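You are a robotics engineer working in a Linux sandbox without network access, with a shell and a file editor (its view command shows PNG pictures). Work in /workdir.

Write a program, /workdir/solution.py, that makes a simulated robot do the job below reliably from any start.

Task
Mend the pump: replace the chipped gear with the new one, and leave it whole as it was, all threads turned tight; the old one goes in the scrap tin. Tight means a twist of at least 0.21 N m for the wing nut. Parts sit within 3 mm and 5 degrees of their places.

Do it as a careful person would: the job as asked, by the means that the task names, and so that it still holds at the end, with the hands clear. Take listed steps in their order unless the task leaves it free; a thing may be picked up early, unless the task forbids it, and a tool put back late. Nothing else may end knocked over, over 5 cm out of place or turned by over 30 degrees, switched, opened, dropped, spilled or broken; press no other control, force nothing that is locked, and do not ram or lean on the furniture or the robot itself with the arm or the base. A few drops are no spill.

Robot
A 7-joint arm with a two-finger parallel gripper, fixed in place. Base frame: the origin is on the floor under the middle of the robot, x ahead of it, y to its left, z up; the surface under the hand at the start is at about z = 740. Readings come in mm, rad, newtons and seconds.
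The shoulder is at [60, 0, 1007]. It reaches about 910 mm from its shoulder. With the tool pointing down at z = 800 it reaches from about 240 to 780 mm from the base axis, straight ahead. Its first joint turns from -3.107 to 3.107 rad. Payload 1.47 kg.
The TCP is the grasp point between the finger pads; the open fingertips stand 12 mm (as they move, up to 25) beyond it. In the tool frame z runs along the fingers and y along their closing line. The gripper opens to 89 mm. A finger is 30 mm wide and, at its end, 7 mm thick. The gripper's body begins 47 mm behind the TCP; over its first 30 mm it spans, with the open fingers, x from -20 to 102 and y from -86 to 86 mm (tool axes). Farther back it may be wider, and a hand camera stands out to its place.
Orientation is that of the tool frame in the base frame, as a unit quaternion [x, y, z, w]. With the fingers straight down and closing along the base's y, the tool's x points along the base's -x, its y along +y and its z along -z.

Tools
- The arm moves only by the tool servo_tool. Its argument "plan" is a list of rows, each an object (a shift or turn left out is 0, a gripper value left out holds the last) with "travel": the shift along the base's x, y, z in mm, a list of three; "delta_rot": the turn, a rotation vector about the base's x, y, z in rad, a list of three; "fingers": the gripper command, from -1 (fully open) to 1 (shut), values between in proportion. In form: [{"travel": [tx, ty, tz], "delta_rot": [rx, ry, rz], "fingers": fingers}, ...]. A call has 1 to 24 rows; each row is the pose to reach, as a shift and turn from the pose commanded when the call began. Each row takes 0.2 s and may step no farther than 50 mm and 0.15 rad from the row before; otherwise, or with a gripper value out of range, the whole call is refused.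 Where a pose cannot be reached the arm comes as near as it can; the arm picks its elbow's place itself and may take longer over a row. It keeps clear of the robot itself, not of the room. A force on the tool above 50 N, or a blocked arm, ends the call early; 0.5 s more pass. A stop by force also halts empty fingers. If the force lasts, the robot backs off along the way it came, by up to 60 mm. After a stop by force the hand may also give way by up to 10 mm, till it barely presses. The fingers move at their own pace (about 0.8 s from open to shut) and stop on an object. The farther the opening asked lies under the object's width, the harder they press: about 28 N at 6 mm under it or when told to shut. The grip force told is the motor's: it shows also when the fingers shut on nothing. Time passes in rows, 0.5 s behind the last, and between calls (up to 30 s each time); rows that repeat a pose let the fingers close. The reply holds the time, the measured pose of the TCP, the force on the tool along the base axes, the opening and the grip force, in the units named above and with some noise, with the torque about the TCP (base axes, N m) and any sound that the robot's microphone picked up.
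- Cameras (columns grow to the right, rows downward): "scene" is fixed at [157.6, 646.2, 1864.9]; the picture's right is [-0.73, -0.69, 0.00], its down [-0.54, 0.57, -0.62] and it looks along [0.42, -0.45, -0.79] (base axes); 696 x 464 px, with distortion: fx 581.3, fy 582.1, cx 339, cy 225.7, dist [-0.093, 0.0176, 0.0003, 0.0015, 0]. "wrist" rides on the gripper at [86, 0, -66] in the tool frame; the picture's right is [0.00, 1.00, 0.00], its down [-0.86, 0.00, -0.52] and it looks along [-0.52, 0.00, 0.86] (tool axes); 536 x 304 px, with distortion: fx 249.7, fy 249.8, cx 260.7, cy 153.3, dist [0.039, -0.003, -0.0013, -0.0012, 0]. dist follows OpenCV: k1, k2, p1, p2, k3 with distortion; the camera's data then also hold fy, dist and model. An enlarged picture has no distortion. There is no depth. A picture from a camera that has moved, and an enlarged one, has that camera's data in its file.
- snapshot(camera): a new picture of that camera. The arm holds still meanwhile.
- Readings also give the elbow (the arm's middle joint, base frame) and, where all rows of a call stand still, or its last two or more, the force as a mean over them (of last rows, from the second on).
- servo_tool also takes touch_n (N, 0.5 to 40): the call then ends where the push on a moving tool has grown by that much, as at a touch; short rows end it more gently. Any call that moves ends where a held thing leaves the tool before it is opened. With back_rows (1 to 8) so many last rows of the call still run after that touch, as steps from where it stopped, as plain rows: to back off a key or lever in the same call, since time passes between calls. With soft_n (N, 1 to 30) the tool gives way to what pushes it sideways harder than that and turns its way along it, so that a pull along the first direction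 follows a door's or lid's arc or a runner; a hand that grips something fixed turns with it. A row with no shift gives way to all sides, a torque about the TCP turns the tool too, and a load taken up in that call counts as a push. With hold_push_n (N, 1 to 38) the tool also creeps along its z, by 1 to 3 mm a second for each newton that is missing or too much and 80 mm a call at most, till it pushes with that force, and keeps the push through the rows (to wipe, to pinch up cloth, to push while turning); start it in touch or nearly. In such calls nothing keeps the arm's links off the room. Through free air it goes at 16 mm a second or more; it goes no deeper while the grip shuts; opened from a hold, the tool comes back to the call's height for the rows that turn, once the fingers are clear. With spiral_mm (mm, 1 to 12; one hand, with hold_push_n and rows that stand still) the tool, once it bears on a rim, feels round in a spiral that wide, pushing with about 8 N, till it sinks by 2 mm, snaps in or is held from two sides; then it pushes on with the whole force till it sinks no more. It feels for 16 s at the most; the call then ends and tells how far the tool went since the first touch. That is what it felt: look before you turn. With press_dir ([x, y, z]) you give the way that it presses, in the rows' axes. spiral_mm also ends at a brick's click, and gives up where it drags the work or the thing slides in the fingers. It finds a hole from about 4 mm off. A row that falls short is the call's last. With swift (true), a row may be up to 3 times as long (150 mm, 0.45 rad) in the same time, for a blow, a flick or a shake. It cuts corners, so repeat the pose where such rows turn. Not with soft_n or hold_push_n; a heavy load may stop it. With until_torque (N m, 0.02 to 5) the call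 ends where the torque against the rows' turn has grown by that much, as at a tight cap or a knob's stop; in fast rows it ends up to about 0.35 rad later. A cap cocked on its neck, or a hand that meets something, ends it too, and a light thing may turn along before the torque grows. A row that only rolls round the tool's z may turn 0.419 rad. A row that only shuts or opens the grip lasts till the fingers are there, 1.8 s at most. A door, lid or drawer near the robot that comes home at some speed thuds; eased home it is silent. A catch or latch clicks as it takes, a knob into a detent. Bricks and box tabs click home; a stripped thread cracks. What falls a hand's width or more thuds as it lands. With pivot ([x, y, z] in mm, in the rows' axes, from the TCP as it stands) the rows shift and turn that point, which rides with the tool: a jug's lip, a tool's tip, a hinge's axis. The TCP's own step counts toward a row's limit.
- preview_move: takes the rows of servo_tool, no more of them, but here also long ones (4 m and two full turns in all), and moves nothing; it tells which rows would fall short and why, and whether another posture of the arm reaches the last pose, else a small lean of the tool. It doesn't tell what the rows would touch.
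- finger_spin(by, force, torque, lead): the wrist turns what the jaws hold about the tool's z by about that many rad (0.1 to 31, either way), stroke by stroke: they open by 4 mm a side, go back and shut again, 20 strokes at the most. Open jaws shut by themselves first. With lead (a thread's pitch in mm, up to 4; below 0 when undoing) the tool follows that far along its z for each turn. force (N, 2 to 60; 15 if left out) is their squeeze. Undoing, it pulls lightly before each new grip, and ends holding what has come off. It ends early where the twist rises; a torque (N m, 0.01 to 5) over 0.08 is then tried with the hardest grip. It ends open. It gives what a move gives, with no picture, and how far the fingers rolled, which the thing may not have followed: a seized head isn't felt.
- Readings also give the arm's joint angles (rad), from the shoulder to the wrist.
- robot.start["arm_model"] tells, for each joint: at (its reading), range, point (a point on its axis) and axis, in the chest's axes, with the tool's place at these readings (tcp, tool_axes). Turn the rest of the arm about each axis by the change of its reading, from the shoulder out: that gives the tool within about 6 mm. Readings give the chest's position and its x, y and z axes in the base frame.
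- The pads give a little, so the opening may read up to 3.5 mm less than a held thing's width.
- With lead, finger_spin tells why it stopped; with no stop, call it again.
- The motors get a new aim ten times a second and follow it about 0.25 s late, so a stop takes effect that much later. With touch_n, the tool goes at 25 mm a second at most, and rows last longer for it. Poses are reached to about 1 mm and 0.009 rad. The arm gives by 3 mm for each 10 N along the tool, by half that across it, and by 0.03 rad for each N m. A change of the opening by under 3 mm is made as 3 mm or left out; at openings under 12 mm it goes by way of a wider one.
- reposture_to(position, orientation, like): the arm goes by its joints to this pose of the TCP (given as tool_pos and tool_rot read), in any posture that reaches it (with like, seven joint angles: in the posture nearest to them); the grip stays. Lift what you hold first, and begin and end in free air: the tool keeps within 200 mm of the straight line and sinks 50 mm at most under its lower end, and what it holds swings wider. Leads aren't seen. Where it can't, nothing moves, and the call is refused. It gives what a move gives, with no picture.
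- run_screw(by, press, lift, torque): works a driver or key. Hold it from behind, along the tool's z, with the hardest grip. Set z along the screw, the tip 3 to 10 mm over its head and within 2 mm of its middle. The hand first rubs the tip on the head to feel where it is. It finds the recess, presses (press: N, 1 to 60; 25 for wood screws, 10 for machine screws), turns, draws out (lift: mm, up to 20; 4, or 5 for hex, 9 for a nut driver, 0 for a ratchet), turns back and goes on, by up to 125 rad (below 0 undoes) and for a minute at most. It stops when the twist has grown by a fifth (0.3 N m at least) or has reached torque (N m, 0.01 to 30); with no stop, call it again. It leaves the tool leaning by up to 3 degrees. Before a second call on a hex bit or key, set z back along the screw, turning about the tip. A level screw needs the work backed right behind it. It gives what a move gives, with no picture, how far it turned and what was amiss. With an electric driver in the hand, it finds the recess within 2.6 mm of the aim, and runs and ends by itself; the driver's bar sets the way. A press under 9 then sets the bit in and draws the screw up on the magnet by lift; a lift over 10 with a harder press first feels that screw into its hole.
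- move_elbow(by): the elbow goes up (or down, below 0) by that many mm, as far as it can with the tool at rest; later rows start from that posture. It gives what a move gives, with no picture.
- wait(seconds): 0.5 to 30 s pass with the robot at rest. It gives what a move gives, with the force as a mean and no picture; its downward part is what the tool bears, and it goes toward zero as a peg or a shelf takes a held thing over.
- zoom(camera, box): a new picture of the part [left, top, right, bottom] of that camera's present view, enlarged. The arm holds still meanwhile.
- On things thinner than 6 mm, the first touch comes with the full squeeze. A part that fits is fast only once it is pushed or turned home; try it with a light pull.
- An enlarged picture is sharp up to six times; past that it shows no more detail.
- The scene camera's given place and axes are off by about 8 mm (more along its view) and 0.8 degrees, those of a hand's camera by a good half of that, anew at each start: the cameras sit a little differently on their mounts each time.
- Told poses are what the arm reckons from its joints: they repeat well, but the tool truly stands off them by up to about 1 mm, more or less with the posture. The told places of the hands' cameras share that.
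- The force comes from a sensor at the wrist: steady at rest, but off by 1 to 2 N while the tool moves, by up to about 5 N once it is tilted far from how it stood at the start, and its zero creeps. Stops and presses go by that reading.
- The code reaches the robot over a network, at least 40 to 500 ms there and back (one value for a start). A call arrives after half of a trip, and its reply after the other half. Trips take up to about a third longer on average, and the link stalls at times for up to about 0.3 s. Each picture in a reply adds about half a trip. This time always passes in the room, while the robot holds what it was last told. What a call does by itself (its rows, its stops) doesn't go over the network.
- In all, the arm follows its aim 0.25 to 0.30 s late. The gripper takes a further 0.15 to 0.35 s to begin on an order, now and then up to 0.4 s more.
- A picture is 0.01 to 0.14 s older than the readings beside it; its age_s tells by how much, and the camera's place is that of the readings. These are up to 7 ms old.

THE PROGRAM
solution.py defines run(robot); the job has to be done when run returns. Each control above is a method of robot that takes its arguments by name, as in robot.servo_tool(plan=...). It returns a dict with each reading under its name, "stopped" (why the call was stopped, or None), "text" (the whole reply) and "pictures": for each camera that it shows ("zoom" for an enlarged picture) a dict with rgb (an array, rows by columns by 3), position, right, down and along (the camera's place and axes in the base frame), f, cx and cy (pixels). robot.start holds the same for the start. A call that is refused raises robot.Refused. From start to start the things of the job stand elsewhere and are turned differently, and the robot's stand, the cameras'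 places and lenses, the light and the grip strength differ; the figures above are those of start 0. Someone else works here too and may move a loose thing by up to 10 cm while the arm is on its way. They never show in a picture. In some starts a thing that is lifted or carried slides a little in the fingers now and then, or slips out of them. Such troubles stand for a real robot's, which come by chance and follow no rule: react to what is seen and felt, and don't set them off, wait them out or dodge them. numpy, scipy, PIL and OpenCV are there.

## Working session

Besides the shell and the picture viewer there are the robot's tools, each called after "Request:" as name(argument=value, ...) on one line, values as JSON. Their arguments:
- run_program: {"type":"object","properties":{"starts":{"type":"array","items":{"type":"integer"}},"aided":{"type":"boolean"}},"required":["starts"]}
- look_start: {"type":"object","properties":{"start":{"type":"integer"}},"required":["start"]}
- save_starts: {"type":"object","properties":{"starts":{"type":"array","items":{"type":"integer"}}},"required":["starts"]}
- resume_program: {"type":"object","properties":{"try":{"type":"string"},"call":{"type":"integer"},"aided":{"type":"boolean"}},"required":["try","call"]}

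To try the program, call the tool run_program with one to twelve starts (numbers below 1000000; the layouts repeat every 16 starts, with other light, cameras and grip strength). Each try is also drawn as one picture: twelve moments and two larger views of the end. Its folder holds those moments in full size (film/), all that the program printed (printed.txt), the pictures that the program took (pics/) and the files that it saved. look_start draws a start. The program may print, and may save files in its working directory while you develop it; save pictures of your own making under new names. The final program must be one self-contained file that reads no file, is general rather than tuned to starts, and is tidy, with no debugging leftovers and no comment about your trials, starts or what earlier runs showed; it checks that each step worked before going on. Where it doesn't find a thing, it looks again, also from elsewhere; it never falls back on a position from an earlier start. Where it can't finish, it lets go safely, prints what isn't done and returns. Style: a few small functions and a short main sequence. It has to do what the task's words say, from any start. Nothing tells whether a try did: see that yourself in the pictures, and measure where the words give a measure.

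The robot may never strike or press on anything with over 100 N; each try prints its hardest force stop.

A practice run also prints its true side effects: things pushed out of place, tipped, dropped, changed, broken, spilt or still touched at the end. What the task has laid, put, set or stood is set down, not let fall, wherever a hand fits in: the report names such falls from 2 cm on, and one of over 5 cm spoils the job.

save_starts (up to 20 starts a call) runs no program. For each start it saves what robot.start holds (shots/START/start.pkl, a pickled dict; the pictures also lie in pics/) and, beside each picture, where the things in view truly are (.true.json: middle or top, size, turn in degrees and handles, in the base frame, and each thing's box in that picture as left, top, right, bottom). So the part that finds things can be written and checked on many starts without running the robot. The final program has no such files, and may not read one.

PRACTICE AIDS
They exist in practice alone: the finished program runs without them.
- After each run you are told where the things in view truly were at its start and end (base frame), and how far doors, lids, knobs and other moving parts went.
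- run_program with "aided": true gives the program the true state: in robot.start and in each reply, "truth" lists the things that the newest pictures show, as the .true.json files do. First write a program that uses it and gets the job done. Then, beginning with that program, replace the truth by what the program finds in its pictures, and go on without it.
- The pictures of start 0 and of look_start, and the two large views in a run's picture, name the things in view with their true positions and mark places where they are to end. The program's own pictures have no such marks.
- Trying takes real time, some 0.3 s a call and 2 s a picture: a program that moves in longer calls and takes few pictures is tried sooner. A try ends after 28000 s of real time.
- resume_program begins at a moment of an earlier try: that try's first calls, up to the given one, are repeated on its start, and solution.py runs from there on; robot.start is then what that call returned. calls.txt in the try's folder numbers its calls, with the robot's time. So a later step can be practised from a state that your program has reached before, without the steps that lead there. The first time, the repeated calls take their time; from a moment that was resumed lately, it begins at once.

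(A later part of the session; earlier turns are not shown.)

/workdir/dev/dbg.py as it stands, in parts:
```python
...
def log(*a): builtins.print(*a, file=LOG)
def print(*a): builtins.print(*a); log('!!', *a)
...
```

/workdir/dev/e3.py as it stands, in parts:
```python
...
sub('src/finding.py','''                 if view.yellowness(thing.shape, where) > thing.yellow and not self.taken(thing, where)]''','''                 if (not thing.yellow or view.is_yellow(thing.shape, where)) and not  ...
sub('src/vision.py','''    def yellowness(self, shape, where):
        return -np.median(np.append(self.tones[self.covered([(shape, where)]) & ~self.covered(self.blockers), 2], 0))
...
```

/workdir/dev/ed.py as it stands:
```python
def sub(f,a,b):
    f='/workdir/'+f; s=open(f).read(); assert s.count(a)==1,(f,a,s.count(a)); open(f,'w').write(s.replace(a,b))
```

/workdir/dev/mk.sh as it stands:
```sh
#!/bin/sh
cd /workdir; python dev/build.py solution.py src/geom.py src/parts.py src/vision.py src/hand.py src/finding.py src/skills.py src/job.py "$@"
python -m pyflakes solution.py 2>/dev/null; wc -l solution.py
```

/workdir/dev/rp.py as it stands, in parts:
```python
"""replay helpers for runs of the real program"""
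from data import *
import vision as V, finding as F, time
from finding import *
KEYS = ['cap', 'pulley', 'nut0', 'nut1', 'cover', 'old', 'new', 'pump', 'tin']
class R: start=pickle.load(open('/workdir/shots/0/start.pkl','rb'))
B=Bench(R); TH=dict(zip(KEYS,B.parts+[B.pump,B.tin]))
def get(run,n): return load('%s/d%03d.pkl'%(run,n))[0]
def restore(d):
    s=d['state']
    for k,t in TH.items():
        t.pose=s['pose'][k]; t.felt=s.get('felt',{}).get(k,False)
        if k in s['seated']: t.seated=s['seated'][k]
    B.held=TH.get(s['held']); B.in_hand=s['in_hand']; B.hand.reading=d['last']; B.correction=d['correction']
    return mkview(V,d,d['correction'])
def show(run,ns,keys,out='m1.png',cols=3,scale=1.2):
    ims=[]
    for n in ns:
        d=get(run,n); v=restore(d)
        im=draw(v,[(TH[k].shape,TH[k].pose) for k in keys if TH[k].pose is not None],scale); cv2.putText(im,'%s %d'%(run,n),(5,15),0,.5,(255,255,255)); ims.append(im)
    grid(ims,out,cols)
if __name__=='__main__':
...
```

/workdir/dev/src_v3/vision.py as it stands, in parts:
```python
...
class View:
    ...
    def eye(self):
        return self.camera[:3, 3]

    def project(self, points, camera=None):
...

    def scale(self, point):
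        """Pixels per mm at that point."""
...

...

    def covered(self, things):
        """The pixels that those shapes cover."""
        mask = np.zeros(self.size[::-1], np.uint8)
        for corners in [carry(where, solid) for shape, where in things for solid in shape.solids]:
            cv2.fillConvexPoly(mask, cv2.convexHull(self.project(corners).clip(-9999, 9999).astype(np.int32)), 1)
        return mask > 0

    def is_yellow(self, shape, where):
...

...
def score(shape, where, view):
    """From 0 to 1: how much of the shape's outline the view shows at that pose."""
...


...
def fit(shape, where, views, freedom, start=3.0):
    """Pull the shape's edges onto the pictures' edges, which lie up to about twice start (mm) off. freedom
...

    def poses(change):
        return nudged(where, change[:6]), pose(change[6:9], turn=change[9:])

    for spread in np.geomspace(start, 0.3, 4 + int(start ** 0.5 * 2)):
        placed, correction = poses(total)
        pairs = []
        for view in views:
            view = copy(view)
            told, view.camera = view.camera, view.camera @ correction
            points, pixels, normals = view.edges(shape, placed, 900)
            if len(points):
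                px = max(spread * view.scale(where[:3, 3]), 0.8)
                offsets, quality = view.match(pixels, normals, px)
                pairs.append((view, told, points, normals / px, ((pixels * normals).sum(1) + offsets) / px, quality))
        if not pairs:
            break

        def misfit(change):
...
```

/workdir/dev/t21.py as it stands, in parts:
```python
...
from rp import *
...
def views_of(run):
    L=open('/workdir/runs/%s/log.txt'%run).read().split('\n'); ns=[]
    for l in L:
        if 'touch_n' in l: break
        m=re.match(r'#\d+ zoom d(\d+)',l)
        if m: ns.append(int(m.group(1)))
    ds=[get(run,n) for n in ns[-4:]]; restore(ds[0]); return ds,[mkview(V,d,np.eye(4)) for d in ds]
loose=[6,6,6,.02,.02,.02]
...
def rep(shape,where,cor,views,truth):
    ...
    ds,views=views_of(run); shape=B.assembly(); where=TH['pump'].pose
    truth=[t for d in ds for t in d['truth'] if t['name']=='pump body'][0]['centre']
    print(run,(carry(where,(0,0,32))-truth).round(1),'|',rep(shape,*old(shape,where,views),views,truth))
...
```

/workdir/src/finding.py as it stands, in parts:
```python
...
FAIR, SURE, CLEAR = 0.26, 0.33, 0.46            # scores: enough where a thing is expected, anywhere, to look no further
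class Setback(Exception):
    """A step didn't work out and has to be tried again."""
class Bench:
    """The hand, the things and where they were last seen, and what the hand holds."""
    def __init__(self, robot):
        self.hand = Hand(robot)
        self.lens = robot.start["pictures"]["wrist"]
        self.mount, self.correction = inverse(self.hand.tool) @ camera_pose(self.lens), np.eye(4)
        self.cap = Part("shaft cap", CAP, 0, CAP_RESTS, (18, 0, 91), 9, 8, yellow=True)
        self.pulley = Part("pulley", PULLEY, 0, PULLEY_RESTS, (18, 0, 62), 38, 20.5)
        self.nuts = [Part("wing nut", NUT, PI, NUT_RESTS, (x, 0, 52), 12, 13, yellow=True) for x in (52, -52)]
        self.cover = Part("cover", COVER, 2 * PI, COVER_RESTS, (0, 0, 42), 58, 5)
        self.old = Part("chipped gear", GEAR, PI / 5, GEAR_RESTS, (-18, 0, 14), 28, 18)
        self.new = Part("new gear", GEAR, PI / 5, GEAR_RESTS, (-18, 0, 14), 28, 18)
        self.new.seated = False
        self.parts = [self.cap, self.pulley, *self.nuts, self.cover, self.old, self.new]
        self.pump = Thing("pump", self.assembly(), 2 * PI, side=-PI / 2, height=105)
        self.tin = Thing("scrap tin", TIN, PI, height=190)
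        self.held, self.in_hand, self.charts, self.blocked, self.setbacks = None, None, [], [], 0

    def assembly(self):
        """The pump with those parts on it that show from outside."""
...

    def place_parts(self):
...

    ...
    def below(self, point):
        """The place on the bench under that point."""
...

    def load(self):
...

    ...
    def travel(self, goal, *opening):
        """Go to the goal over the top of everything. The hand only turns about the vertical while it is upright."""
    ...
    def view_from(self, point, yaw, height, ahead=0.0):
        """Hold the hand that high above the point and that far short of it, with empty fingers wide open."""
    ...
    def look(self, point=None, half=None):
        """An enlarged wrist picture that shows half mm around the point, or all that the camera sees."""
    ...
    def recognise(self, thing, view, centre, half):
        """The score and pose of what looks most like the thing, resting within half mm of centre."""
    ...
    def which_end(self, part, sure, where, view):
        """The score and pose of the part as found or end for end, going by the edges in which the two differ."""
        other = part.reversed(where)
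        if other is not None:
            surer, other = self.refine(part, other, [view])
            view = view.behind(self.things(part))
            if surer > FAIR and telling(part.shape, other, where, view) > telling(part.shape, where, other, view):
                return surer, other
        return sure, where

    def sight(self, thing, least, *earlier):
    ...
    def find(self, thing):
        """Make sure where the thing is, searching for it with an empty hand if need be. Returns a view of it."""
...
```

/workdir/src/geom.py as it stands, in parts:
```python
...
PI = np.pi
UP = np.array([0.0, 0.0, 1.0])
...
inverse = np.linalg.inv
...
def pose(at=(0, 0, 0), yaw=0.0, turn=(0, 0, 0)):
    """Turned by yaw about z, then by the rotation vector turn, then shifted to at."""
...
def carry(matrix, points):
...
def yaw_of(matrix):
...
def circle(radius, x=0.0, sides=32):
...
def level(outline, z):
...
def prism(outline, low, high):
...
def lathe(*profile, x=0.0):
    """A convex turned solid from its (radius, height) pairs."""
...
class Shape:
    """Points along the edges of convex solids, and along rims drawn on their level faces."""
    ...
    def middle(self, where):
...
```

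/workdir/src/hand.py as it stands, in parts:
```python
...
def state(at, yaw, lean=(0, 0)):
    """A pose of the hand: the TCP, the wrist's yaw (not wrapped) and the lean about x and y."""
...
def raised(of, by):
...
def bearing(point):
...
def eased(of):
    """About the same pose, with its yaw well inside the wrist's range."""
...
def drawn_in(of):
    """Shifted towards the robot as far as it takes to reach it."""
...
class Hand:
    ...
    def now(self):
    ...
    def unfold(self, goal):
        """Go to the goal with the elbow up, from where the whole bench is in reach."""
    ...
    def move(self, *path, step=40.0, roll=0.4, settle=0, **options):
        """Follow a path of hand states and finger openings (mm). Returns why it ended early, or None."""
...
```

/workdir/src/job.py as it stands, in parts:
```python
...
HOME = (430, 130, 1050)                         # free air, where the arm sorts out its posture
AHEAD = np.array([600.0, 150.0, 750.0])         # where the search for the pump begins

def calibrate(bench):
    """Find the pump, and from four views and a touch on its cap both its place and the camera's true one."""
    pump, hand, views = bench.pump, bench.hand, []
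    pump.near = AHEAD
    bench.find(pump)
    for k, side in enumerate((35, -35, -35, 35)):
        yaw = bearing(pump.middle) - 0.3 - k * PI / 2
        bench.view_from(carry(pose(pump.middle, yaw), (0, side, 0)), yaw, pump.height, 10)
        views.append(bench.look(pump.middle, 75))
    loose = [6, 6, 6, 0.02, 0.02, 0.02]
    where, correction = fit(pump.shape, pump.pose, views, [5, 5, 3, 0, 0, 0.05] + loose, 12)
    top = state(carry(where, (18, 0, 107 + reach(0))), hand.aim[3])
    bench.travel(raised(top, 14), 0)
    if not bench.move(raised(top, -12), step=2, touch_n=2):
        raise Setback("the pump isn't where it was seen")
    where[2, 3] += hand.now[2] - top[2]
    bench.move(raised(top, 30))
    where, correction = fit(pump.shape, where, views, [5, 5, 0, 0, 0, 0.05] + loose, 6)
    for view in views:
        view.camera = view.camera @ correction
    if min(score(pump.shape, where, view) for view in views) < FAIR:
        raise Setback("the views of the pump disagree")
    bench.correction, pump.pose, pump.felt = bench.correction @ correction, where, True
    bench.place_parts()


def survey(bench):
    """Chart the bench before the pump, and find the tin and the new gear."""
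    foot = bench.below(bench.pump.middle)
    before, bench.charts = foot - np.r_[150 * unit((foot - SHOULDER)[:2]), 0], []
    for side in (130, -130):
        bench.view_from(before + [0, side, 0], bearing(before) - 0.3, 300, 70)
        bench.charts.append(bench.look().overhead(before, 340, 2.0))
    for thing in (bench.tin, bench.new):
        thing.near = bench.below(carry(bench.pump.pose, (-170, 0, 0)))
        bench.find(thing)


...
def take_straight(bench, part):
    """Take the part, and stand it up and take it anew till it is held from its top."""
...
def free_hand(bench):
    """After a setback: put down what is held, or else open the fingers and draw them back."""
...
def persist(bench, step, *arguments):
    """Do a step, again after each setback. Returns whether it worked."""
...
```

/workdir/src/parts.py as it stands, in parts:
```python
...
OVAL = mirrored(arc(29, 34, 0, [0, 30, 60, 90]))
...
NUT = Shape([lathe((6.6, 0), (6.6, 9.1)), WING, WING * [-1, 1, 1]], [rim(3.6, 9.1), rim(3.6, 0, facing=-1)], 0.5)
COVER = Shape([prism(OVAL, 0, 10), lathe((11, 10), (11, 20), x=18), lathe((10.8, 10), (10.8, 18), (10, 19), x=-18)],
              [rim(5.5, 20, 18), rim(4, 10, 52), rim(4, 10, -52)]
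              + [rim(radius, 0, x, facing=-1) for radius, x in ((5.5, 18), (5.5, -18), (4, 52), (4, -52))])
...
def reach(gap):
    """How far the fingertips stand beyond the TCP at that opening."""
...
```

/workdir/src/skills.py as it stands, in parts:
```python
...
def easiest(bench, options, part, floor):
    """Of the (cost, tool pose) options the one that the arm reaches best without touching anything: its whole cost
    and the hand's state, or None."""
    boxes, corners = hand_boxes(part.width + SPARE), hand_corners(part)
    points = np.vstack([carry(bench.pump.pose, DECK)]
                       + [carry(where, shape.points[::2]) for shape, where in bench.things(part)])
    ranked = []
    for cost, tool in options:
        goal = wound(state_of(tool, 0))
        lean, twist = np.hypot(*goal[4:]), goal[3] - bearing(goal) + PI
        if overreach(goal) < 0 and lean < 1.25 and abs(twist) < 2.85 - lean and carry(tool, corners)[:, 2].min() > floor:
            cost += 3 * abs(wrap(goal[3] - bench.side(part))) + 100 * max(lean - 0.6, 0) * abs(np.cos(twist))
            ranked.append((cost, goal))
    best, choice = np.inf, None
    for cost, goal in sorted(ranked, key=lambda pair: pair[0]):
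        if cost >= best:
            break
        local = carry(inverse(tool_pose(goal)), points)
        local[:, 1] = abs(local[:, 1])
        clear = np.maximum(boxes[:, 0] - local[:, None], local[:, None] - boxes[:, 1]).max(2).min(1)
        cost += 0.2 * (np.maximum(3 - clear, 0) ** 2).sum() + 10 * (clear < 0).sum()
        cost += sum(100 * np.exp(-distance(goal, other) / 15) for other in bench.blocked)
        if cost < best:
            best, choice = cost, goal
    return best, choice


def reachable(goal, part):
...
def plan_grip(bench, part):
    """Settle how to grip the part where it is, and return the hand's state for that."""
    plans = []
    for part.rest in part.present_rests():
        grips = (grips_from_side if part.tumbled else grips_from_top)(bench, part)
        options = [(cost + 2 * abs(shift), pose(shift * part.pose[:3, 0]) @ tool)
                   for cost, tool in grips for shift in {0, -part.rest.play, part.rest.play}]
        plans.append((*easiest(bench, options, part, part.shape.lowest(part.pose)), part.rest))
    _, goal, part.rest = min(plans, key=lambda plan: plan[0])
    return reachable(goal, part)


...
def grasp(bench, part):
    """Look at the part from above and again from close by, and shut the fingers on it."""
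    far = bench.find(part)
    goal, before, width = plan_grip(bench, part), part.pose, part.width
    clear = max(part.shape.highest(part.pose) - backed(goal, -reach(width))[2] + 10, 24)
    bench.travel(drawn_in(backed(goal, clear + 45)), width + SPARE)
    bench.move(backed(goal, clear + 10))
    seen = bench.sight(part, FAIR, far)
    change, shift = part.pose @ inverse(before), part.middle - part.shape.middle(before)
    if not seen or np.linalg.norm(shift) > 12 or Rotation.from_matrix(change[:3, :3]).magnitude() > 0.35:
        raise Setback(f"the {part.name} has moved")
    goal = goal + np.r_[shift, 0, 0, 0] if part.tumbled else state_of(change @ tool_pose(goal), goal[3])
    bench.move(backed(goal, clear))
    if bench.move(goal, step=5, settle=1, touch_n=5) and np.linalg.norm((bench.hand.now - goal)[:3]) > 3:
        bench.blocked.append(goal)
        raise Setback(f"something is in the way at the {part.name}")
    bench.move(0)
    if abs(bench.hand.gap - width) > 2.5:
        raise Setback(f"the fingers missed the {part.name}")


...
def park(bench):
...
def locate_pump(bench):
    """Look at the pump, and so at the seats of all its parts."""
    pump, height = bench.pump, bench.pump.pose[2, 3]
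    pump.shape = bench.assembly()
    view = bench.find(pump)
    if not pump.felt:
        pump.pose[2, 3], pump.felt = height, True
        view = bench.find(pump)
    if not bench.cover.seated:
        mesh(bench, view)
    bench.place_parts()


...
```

```bash
cd /workdir; export PYTHONDONTWRITEBYTECODE=1; cat > dev/t9.py <<'EOF'
from ed import sub
sub('src/vision.py', '''    def covered(self, things):''', '''    def corrected(self, correction):
        """The same picture, as from a camera that sits differently on its mount."""
        view = copy(self)
        view.camera = self.camera @ correction
        return view

    def covered(self, things):''')
sub('src/vision.py', '''            view = copy(view)
            told, view.camera = view.camera, view.camera @ correction
''', '''            told, view = view.camera, view.corrected(correction)
''')
s=open('/workdir/src/job.py').read()
a=s.index('def calibrate'); b=s.index('def survey')
s=s[:a]+'''def feel_height(bench, where):
    """The pump's pose, with its height put right by a touch on its cap."""
    top = state(carry(where, (18, 0, 107 + reach(0))), bench.hand.aim[3])
    bench.travel(raised(top, 20), 0)
    if not bench.move(raised(top, -20), step=2, touch_n=2):
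        raise Setback("the pump isn't where it was seen")
    where = pose(UP * (bench.hand.now[2] - top[2])) @ where
    bench.move(raised(top, 40))
    return where


def calibrate(bench):
    """Find the pump, and from four views and a touch both its place and the camera's true one."""
    pump, views = bench.pump, []
    pump.near = AHEAD
    bench.find(pump)
    for k, side in enumerate((35, -35, -35, 35)):
        yaw = bearing(pump.middle) - 0.3 - k * PI / 2
        bench.view_from(carry(pose(pump.middle, yaw), (0, side, 0)), yaw, pump.height, 10)
        views.append(bench.look(pump.middle, 75))
    seen = [bench.recognise(pump, view, pump.pose[:3, 3], 40)[1][:3, 3] for view in views]
    where = feel_height(bench, pose(np.mean(seen, axis=0), yaw_of(pump.pose)))
    shift = pose(np.mean([(where[:3, 3] - at) @ view.camera[:3, :3] for at, view in zip(seen, views)], axis=0))
    views = [view.corrected(shift) for view in views]
    where, rest = fit(pump.shape, where, views, [5, 5, 0, 0, 0, 0.05, 6, 6, 6, 0.02, 0.02, 0.02], 10)
    if min(score(pump.shape, where, view.corrected(rest)) for view in views) < FAIR:
        raise Setback("the views of the pump disagree")
    bench.correction, pump.pose, pump.felt = bench.correction @ shift @ rest, where, True
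    bench.place_parts()


'''+s[b:]
open('/workdir/src/job.py','w').write(s)
EOF
cd dev && python t9.py; cat > t9.py <<'EOF'
from t21 import *
rng=np.random.default_rng(1)
def new(shape,where,views,z):
    pump=TH['pump']; pump.shape=shape
    res=[B.recognise(pump,view,where[:3,3],40) for view in views]; seen=[r[1][:3,3] for r in res]
    where=pose(np.mean(seen,axis=0),yaw_of(where)); m=where[:3,3].copy(); where[2,3]=z
    first=pose(np.mean([(where[:3,3]-at)@view.camera[:3,:3] for at,view in zip(seen,views)],axis=0))
    vs=[v.corrected(first) for v in views]
    w,c=fit(shape,where,vs,[5,5,0,0,0,.05]+loose,10)
    return w,first@c,m,[r[0] for r in res]
for run in ['024_start103','024_start102','024_start99']+['022_start%d'%k for k in (86,88,89,91,92,93,94,95,96)]:
    ds,views=views_of(run); shape=B.assembly(); where=TH['pump'].pose
    truth=np.array([t for d in ds for t in d['truth'] if t['name']=='pump body'][0]['centre'])
    for k in range(3):
        err=pose(rng.normal(0,4,3),turn=rng.normal(0,.01,3)) if k else np.eye(4)
        vs=[v.corrected(err) for v in views]
        w0=vs[0].camera@inverse(views[0].camera)@where; w0=pose(w0[:3,3],yaw_of(w0))
        w,c,m,sc=new(shape,w0,vs,751.5)
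        print(run[-8:],(carry(w0,(0,0,32))-truth).round(0),'mean',(m+[0,0,32]-truth).round(0),np.round(sc,2),'|',rep(shape,w,c,vs,truth),flush=True)
EOF
python t9.py
```

```text
start103 [-10.  -0.   8.] mean [ 1. -3.  7.] [0.43 0.06 0.54 0.11] | [ 0.2 -0.2 -0.5] [0.44 0.48 0.55 0.42]
start103 [-4.  4.  9.] mean [ 0. -6.  9.] [0.35 0.08 0.42 0.4 ] | [ 0.2 -0.2 -0.5] [0.44 0.48 0.55 0.42]
start103 [-8. -2.  7.] mean [6. 1. 6.] [0.43 0.08 0.56 0.1 ] | [ 0.2 -0.2 -0.5] [0.43 0.48 0.55 0.42]
start102 [ 2. -2. -0.] mean [-0. -5. -1.] [0.46 0.07 0.49 0.44] | [-0.3 -0.  -0.5] [0.42 0.5  0.5  0.38]
start102 [-1. -5.  1.] mean [1. 1. 0.] [0.44 0.1  0.49 0.46] | [-0.3 -0.  -0.5] [0.42 0.51 0.5  0.38]
start102 [ 2. -2. -1.] mean [-0.  0. -1.] [0.26 0.42 0.33 0.41] | [-0.3 -0.  -0.5] [0.42 0.5  0.5  0.37]
_start99 [-1. -3.  1.] mean [-2.  0.  1.] [0.44 0.29 0.46 0.21] | [-0.5  0.3 -0.5] [0.43 0.5  0.48 0.44]
_start99 [ -6. -13.  -2.] mean [-1. -1. -2.] [0.46 0.1  0.44 0.41] | [-0.5  0.3 -0.5] [0.43 0.5  0.48 0.44]
_start99 [-10.   7.  -2.] mean [-1.  0. -2.] [0.41 0.4  0.49 0.48] | [-0.5  0.3 -0.5] [0.43 0.49 0.48 0.44]
_start86 [ 4. -1.  5.] mean [-2. -6.  4.] [0.42 0.08 0.44 0.42] | [ 0.1 -0.8 -0.5] [0.46 0.53 0.47 0.43]
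_start86 [-1. -7.  1.] mean [2. 4. 0.] [0.26 0.08 0.39 0.16] | [ 0.1 -0.8 -0.5] [0.46 0.54 0.47 0.43]
_start86 [ 1. -2.  3.] mean [ 0. -0.  3.] [0.38 0.48 0.4  0.42] | [ 0.1 -0.8 -0.5] [0.46 0.53 0.47 0.43]
_start88 [-1.  0.  1.] mean [2. 9. 1.] [0.44 0.51 0.47 0.19] | [-0.2  0.2 -0.5] [0.44 0.49 0.48 0.43]
_start88 [4. 5. 2.] mean [1. 1. 2.] [0.35 0.08 0.41 0.37] | [-0.2  0.2 -0.5] [0.44 0.48 0.47 0.43]
_start88 [-3.  0. -4.] mean [ 2.  4. -4.] [0.4  0.06 0.34 0.18] | [-0.2  0.2 -0.5] [0.44 0.49 0.47 0.43]
_start89 [ 4. -4. -3.] mean [ 0. -5. -3.] [0.46 0.09 0.42 0.47] | [ 0.4 -0.3 -0.5] [0.45 0.51 0.41 0.43]
_start89 [ 6. -3.  2.] mean [ 0. -0.  3.] [0.45 0.44 0.41 0.41] | [ 0.4 -0.3 -0.5] [0.45 0.51 0.4  0.42]
_start89 [3. 0. 4.] mean [3. 3. 4.] [0.31 0.1  0.4  0.2 ] | [ 0.4 -0.3 -0.5] [0.45 0.51 0.4  0.43]
_start91 [-4.  0.  3.] mean [-3. -5.  4.] [0.25 0.07 0.34 0.19] | [-1.5  0.3 -0.5] [0.44 0.46 0.51 0.4 ]
_start91 [-2. -4.  4.] mean [4. 8. 4.] [0.42 0.25 0.5  0.14] | [-1.5  0.3 -0.5] [0.44 0.45 0.5  0.4 ]
_start91 [-3. -4.  0.] mean [  4. -10.  -1.] [0.43 0.07 0.45 0.46] | [-1.4  0.3 -0.5] [0.42 0.45 0.5  0.42]
_start92 [-1. -2.  1.] mean [-6.  4.  1.] [0.42 0.08 0.51 0.18] | [-0.2  0.2 -0.5] [0.42 0.46 0.49 0.44]
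_start92 [-1.  3.  4.] mean [-0. -4.  5.] [0.33 0.09 0.5  0.46] | [-0.2  0.2 -0.5] [0.41 0.46 0.49 0.45]
_start92 [-0.  4.  2.] mean [ 1. -3.  3.] [0.42 0.06 0.51 0.45] | [-0.2  0.2 -0.5] [0.42 0.46 0.49 0.45]
_start93 [ 6. -1. -9.] mean [ 0. -1. -8.] [0.47 0.5  0.46 0.44] | [ 0.1 -0.6 -0.5] [0.47 0.48 0.46 0.44]
_start93 [ 2. -2. -4.] mean [-2. -6. -5.] [0.47 0.07 0.45 0.46] | [ 0.1 -0.6 -0.5] [0.46 0.48 0.47 0.44]
_start93 [ 10.  -4. -11.] mean [  0.  -2. -12.] [0.27 0.08 0.3  0.4 ] | [ 0.1 -0.6 -0.5] [0.47 0.48 0.46 0.44]
_start94 [-1. -4. -5.] mean [-2. -7. -6.] [0.42 0.08 0.45 0.45] | [-0.2 -1.2 -0.5] [0.46 0.52 0.49 0.41]
_start94 [-3.  3. -3.] mean [-0. -1. -3.] [0.44 0.5  0.47 0.45] | [-0.2 -1.2 -0.5] [0.46 0.52 0.49 0.41]
_start94 [-4. -6. -3.] mean [-0. -1. -3.] [0.34 0.4  0.38 0.41] | [-0.2 -1.3 -0.5] [0.46 0.52 0.49 0.41]
_start95 [-1. -2.  3.] mean [-1.  2.  3.] [0.43 0.08 0.49 0.19] | [-0.2  0.9 -0.5] [0.43 0.49 0.49 0.37]
_start95 [-14.   7.   7.] mean [ 0. -2.  7.] [0.25 0.08 0.32 0.38] | [-0.2  0.9 -0.5] [0.43 0.48 0.49 0.36]
_start95 [ 2. -8.  8.] mean [-5. -5.  8.] [0.44 0.07 0.45 0.09] | [-0.2  0.9 -0.5] [0.43 0.5  0.48 0.37]
_start96 [-6.  2.  7.] mean [-0. -2.  8.] [0.41 0.06 0.52 0.09] | [-0.   1.1 -0.5] [0.42 0.43 0.46 0.37]
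_start96 [-3. -1.  9.] mean [-1.  6.  9.] [0.43 0.06 0.22 0.16] | [ 0.8  2.9 -0.5] [0.06 0.1  0.09 0.07]
_start96 [-15.   1.   7.] mean [ 1. 16.  7.] [0.43 0.08 0.45 0.17] | [-0.  12.1 -0.5] [0.06 0.08 0.05 0.08]
```

```bash
cd /workdir; export PYTHONDONTWRITEBYTECODE=1; cat > dev/t9.py <<'EOF'
s=open('/workdir/src/job.py').read()
a=s.index('def feel_height'); b=s.index('def survey')
s=s[:a]+'''def align(shape, views, where, correction, shift):
    """Fit the pump's pose and the camera's mount to the views, starting with both shifted alike in the first view.
    Returns the poorest view's score, the pose and the mount's correction."""
    correction = correction @ pose(shift @ views[0].corrected(correction).camera[:3, :3])
    views = [view.corrected(correction) for view in views]
    where, rest = fit(shape, pose(shift) @ where, views[1:], [5, 5, 0, 0, 0, 0.05, 6, 6, 6, 0.02, 0.02, 0.02], 10)
    return min(score(shape, where, view.corrected(rest)) for view in views), where, correction @ rest


def feel_height(bench, where):
    """Touch the cap. Returns how much higher the pump stands than at that pose."""
    top = state(carry(where, (18, 0, 107 + reach(0))), bench.hand.aim[3])
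    bench.travel(raised(top, 20), 0)
    if not bench.move(raised(top, -20), step=2, touch_n=2):
        raise Setback("the pump isn't where it was seen")
    height = bench.hand.now[2] - top[2]
    bench.move(raised(top, 40))
    return height


def calibrate(bench):
    """Find the pump, and from views all round it and a touch both its place and the camera's true one."""
    pump = bench.pump
    pump.near = AHEAD
    views = [bench.find(pump)]
    for k, side in enumerate((35, -35, -35, 35)):
        yaw = bearing(pump.middle) - 0.3 - k * PI / 2
        bench.view_from(carry(pose(pump.middle, yaw), (0, side, 0)), yaw, pump.height, 10)
        views.append(bench.look(pump.middle, 75))
    fits = [align(pump.shape, views, pump.pose, pose(), shift) for shift in level([(0, 0), *circle(11, sides=6)], 0)]
    sure, where, correction = max(fits, key=lambda found: found[0])
    if sure < FAIR:
        raise Setback("the views of the pump disagree")
    _, pump.pose, correction = align(pump.shape, views, where, correction, UP * feel_height(bench, where))
    bench.correction, pump.felt = bench.correction @ correction, True
    bench.place_parts()


'''+s[b:]
open('/workdir/src/job.py','w').write(s)
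EOF
cd dev && python t9.py; sed -i 's/ns\[-4:\]\]; restore(ds\[0\])/ns[-5:]]; restore(ds[1])/' t21.py; cat > t9.py <<'EOF'
from t21 import *
from job import align
rng=np.random.default_rng(1)
for run in ['024_start103','024_start102','024_start99']+['022_start%d'%k for k in (86,88,89,91,92,93,94,95,96)]:
    ds,views=views_of(run); shape=B.assembly(); where=TH['pump'].pose
    truth=np.array([t for d in ds for t in d['truth'] if t['name']=='pump body'][0]['centre'])
    for k in range(3):
        t=time.process_time()
        err=pose(rng.normal(0,4,3),turn=rng.normal(0,.01,3)) if k else np.eye(4)
        vs=[v.corrected(err) for v in views]
        w0=vs[0].camera@inverse(views[0].camera)@where; w0=pose(w0[:3,3],yaw_of(w0))
        fits = [align(shape, vs, w0, pose(), shift) for shift in level([(0, 0), *circle(11, sides=6)], 0)]
        s,w,c=max(fits,key=lambda f:f[0]); s,w,c=align(shape,vs,w,c,UP*(751.5-w[2,3]))
        print(run[-8:],(carry(w0,(0,0,32))-truth).round(0),sum(f[0]>FAIR for f in fits),'|',rep(shape,w,c,vs,truth),(err@c)[:3,3].round(1),'%.1fs'%(time.process_time()-t),flush=True)
EOF
python t9.py
```

```text
start103 [-10.  -0.   8.] 1 | [ 0.2 -0.2 -0.5] [0.46 0.44 0.48 0.55 0.42] [-1.4  4.7 12.7] 2.7s
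start103 [-4.  4.  9.] 3 | [ 0.2 -0.2 -0.5] [0.46 0.44 0.48 0.55 0.42] [-1.4  4.7 12.7] 2.6s
start103 [-8. -2.  7.] 3 | [ 0.2 -0.2 -0.5] [0.46 0.44 0.48 0.55 0.42] [-1.4  4.7 12.7] 2.5s
start102 [ 2. -2. -0.] 3 | [-0.3 -0.  -0.5] [0.43 0.42 0.5  0.5  0.38] [ 2.4 -1.1 -1.3] 2.6s
start102 [-1. -5.  1.] 3 | [-0.3 -0.  -0.5] [0.43 0.42 0.5  0.5  0.37] [ 2.4 -1.1 -1.3] 2.4s
start102 [ 2. -2. -1.] 3 | [-0.3 -0.  -0.5] [0.44 0.42 0.5  0.5  0.37] [ 2.4 -1.1 -1.3] 2.4s
_start99 [-1. -3.  1.] 3 | [-0.5  0.3 -0.5] [0.49 0.43 0.5  0.48 0.43] [1.6 0.4 1.4] 2.6s
_start99 [ -6. -13.  -2.] 1 | [-0.5  0.3 -0.5] [0.49 0.43 0.5  0.48 0.43] [1.6 0.4 1.4] 2.5s
_start99 [-10.   7.  -1.] 2 | [-0.5  0.3 -0.5] [0.49 0.43 0.5  0.48 0.44] [1.6 0.4 1.4] 2.4s
_start86 [ 4. -1.  5.] 4 | [ 0.1 -0.9 -0.5] [0.51 0.46 0.52 0.47 0.43] [ 0.1 -5.1  2.7] 2.3s
_start86 [-1. -7.  1.] 3 | [ 0.1 -0.9 -0.5] [0.51 0.46 0.52 0.47 0.43] [ 0.1 -5.1  2.7] 2.4s
_start86 [ 1. -2.  3.] 2 | [ 0.1 -0.9 -0.5] [0.51 0.46 0.52 0.47 0.43] [ 0.1 -5.1  2.7] 2.5s
_start88 [-1.  0.  1.] 2 | [-0.2  0.2 -0.5] [0.44 0.44 0.48 0.47 0.43] [-0.   0.3  1.7] 2.4s
_start88 [5. 4. 2.] 3 | [-0.2  0.2 -0.5] [0.44 0.44 0.48 0.47 0.43] [-0.   0.3  1.7] 2.3s
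_start88 [-3.  1. -5.] 4 | [-0.2  0.2 -0.5] [0.44 0.44 0.48 0.47 0.43] [-0.   0.3  1.7] 2.5s
_start89 [ 4. -4. -3.] 3 | [ 0.4 -0.3 -0.5] [0.44 0.45 0.51 0.41 0.43] [ 2.8 -1.6 -3.4] 2.5s
_start89 [ 5. -3.  2.] 3 | [ 0.4 -0.3 -0.5] [0.44 0.45 0.51 0.41 0.43] [ 2.8 -1.6 -3.4] 2.4s
_start89 [3. 0. 4.] 4 | [ 0.4 -0.3 -0.5] [0.44 0.46 0.51 0.41 0.43] [ 2.8 -1.6 -3.4] 2.3s
_start91 [-4.  0.  3.] 4 | [-1.5  0.3 -0.5] [0.48 0.44 0.46 0.51 0.4 ] [2.1 0.2 5.9] 2.5s
_start91 [-3. -4.  3.] 3 | [-1.5  0.3 -0.5] [0.48 0.44 0.46 0.51 0.4 ] [2.1 0.2 5.9] 2.4s
_start91 [-4. -5. -0.] 3 | [-1.5  0.3 -0.5] [0.48 0.44 0.46 0.51 0.4 ] [2.1 0.2 5.9] 2.4s
_start92 [-1. -2.  1.] 2 | [-0.2  0.2 -0.5] [0.45 0.42 0.45 0.49 0.45] [ 2.1 -0.9  2.1] 2.5s
_start92 [0. 3. 4.] 3 | [-0.2  0.2 -0.5] [0.45 0.42 0.46 0.49 0.45] [ 2.1 -0.9  2.1] 2.5s
_start92 [0. 3. 2.] 3 | [-0.2  0.2 -0.5] [0.45 0.42 0.45 0.49 0.45] [ 2.1 -0.9  2.1] 2.5s
_start93 [ 6. -1. -9.] 4 | [ 0.1 -0.6 -0.5] [0.49 0.47 0.48 0.46 0.44] [-1.8 -1.3 -9.9] 2.5s
_start93 [ 2. -2. -4.] 4 | [ 0.1 -0.6 -0.5] [0.49 0.47 0.48 0.46 0.44] [-1.8 -1.3 -9.9] 2.5s
_start93 [ 10.  -4. -12.] 2 | [ 0.1 -0.6 -0.5] [0.49 0.47 0.48 0.46 0.44] [-1.8 -1.3 -9.9] 2.6s
_start94 [-1. -4. -5.] 3 | [-0.2 -1.2 -0.5] [0.39 0.46 0.52 0.49 0.41] [ 2.6  2.2 -3.7] 2.6s
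_start94 [-2.  3. -3.] 3 | [-0.2 -1.2 -0.5] [0.39 0.46 0.52 0.49 0.41] [ 2.6  2.2 -3.7] 2.4s
_start94 [-3. -6. -3.] 3 | [-0.2 -1.2 -0.5] [0.39 0.46 0.52 0.49 0.41] [ 2.6  2.2 -3.7] 2.4s
_start95 [-1. -2.  3.] 3 | [-0.2  0.9 -0.5] [0.45 0.43 0.49 0.49 0.37] [ 2.  -1.3  2.9] 2.6s
_start95 [-12.  10.   8.] 2 | [-0.2  0.9 -0.5] [0.45 0.43 0.49 0.49 0.37] [ 2.  -1.3  2.9] 2.6s
_start95 [ 1. -8.  7.] 3 | [-0.2  0.9 -0.5] [0.45 0.43 0.49 0.49 0.37] [ 2.  -1.3  2.9] 2.5s
_start96 [-6.  2.  7.] 4 | [-0.   1.2 -0.5] [0.42 0.42 0.43 0.46 0.37] [-2.   0.2  9.9] 2.4s
_start96 [-3. -1.  9.] 4 | [-0.   1.2 -0.5] [0.42 0.42 0.43 0.46 0.37] [-2.   0.2  9.9] 2.5s
_start96 [-15.   2.   7.] 1 | [-0.   1.2 -0.5] [0.42 0.42 0.43 0.46 0.37] [-2.   0.2  9.9] 2.5s
```

```bash
cd /workdir; export PYTHONDONTWRITEBYTECODE=1; cat > dev/t9.py <<'EOF'
from rp import *
import glob
BUSH=Shape([lathe((11,10),(11,20),x=18)])
for run in ['022_start%d'%k for k in range(86,98)]+['021_start%d'%k for k in (72,73,80,81,82,83)]:
    out=[]
    for f in sorted(glob.glob('/workdir/runs/%s/d*.pkl'%run))[30:]:
        d=load(f[len('/workdir/runs/'):])[0]; s=d['state']
        if s['seated']['cover'] or s['pose']['cover'] is None or s['held']: continue
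        v=restore(d); w=s['pose']['cover']; px=v.project(COVER.middle(w))
        if np.abs(px-v.size/2).max()>40 or v.scale(w[:3,3])<1.5: continue
        r=[]
        for at in (w,w@pose(yaw=PI)):
            m=v.covered([(BUSH,at)])&~v.covered(v.blockers); t=v.tones[m,2]; r+=[(t<-.1).mean(),t.mean()]
        out.append(np.round(r,2))
    print(run,*out[:2])
EOF
cd dev; python t9.py
```

```text
022_start86 [ 0.79 -0.28  0.   -0.06] [ 0.79 -0.24  0.   -0.04]
022_start87 [ 0.86 -0.24  0.   -0.02] [ 0.82 -0.23  0.   -0.02]
022_start88 [ 0.76 -0.23  0.    0.  ] [ 0.71 -0.18  0.    0.01]
022_start89 [ 0.74 -0.25  0.   -0.03] [ 0.73 -0.21  0.   -0.02]
022_start90 [ 0.7  -0.21  0.    0.01] [ 0.72 -0.2   0.    0.  ]
022_start91 [ 0.74 -0.22  0.   -0.  ] [ 0.76 -0.2   0.    0.  ]
022_start92 [ 0.78 -0.25  0.   -0.03] [ 0.   -0.01  0.   -0.02]
022_start93 [ 0.79 -0.27  0.   -0.03] [ 0.81 -0.24  0.   -0.03]
022_start94 [ 0.78 -0.26  0.   -0.03] [ 0.82 -0.27  0.   -0.04]
022_start95 [ 0.76 -0.23  0.   -0.01] [ 0.74 -0.2   0.   -0.  ]
022_start96 [ 0.72 -0.21  0.    0.01] [ 0.72 -0.18  0.    0.01]
022_start97 [ 0.73 -0.23  0.   -0.01] [ 0.72 -0.18  0.    0.  ]
021_start72 [ 0.8  -0.27  0.   -0.03] [ 0.81 -0.23  0.   -0.02]
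021_start73 [ 0.74 -0.25  0.02 -0.03] [ 0.73 -0.2   0.04 -0.03]
021_start80 [ 0.75 -0.26  0.   -0.03] [ 0.74 -0.22  0.   -0.02]
021_start81 [ 0.7  -0.24  0.   -0.01] [ 0.74 -0.23  0.   -0.02]
021_start82 [ 0.67 -0.22  0.   -0.02] [ 0.72 -0.19  0.   -0.01]
021_start83 [ 0.77 -0.24  0.   -0.  ] [ 0.78 -0.2   0.    0.  ]
```

```bash
cd /workdir; export PYTHONDONTWRITEBYTECODE=1; cat > dev/t9.py <<'EOF'
from ed import sub
sub('src/parts.py', '''COVER = Shape([prism(OVAL, 0, 10), lathe((11, 10), (11, 20), x=18), lathe''', '''BUSH = Shape([lathe((11, 10), (11, 20), x=18)])                         # brass, on the cover
COVER = Shape([prism(OVAL, 0, 10), *BUSH.solids, lathe''')
sub('src/finding.py', '''                return surer, other
        return sure, where
''', '''                sure, where = surer, other
        if part is self.cover and view.is_yellow(BUSH, where @ pose(yaw=PI)):
            where = where @ pose(yaw=PI)
        return sure, where
''')
sub('src/finding.py', '''going by the edges in which the two differ."""''', '''going by that in which the two differ."""''')
sub('src/finding.py', 'self.blocked, self.setbacks', 'self.tried, self.setbacks')
sub('src/job.py', 'bench.blocked', 'bench.tried')
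sub('src/skills.py', '''        bench.blocked.append(goal)
''', '')
sub('src/skills.py', 'bench.blocked)', 'bench.tried)')
sub('src/skills.py', '''    return reachable(goal, part)
''', '''    bench.tried.append(reachable(goal, part))
    return goal
''')
sub('src/skills.py', '''    """Settle how to grip the part where it is, and return the hand's state for that."""''',
 '''    """Settle how to grip the part where it is, rather not as tried before, and return the hand's state for that."""''')
sub('src/skills.py', '''    pump, height = bench.pump, bench.pump.pose[2, 3]
''', '''    for part in bench.parts:
        if part.pose is None:                   # it has fallen, and may lie on the pump and hide it
            bench.find(part)
    pump, height = bench.pump, bench.pump.pose[2, 3]
''')
sub('dev/drop2.py', 'bench.blocked', 'bench.tried')
EOF
cd dev && python t9.py; cd ..; cat > dev/drop3.py <<'EOF'
def toss(bench, part, rng, k):
    """let a part fall from over the pump, as a slip would"""
    seat = bench.pump.pose @ part.seat
    goal = easiest(bench, [(0, seat @ pose(yaw=spin) @ inverse(bench.in_hand)) for spin in np.arange(8) * PI / 4], part, seat[2, 3] - 9)[1]
    shift = rng.normal(0, [4, 15, 30][k % 3], 2)
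    goal = raised(goal, 115 - part.seat[2, 3] + rng.uniform(0, 15)) + np.r_[shift, 0, 0, 0, 0]
    bench.travel(drawn_in(goal)); log('TOSS', part.name, shift.round())
    part.near, part.pose, bench.held = bench.below(goal), None, None
    bench.move(bench.hand.gap + 20, bench.hand.aim, bench.hand.aim)
def again(bench, part, rng, k):
    locate_pump(bench); take_straight(bench, part)
    toss(bench, part, rng, k) if k < 3 else park(bench)
def _persist(bench, step, *arguments):
    hand = bench.hand; bench.tried = []
    for bench.setbacks in range(7):
        try:
            if bench.setbacks: free_hand(bench)
            if abs(hand.reading["joint angles"][2]) > 0.6:
                bench.travel(eased(state(HOME, hand.aim[3]))); hand.unfold(hand.aim)
            step(bench, *arguments); return True
        except (Setback, hand.robot.Refused) as setback: print(f"Setback: {setback}.")
    return False
def _run(robot):
    bench = Bench(robot); rng = np.random.default_rng(int(robot.start['pictures']['wrist']['rgb'].sum()))
    bench.hand.unfold(state(HOME, 0))
    persist(bench, calibrate); persist(bench, survey)
    for part in (bench.cap, bench.pulley, *bench.nuts, bench.cover, bench.old):
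        if part in (bench.nuts[1], bench.cover):
            persist(bench, take_off, part); continue
        for k in range(4):
            log('===== again', part.name, k)
            if not _persist(bench, again, part, rng, k):
                print('FAILED', part.name, k); _persist(bench, free_hand)
                bench.view_from(bench.pump.middle, 0, 230, 70); bench.look()
                if part.pose is None: part.pose = pose((0, 0, 0))
                break
EOF
dev/mk.sh dev/dbg.py dev/drop3.py
```

```text
1442 solution.py
```

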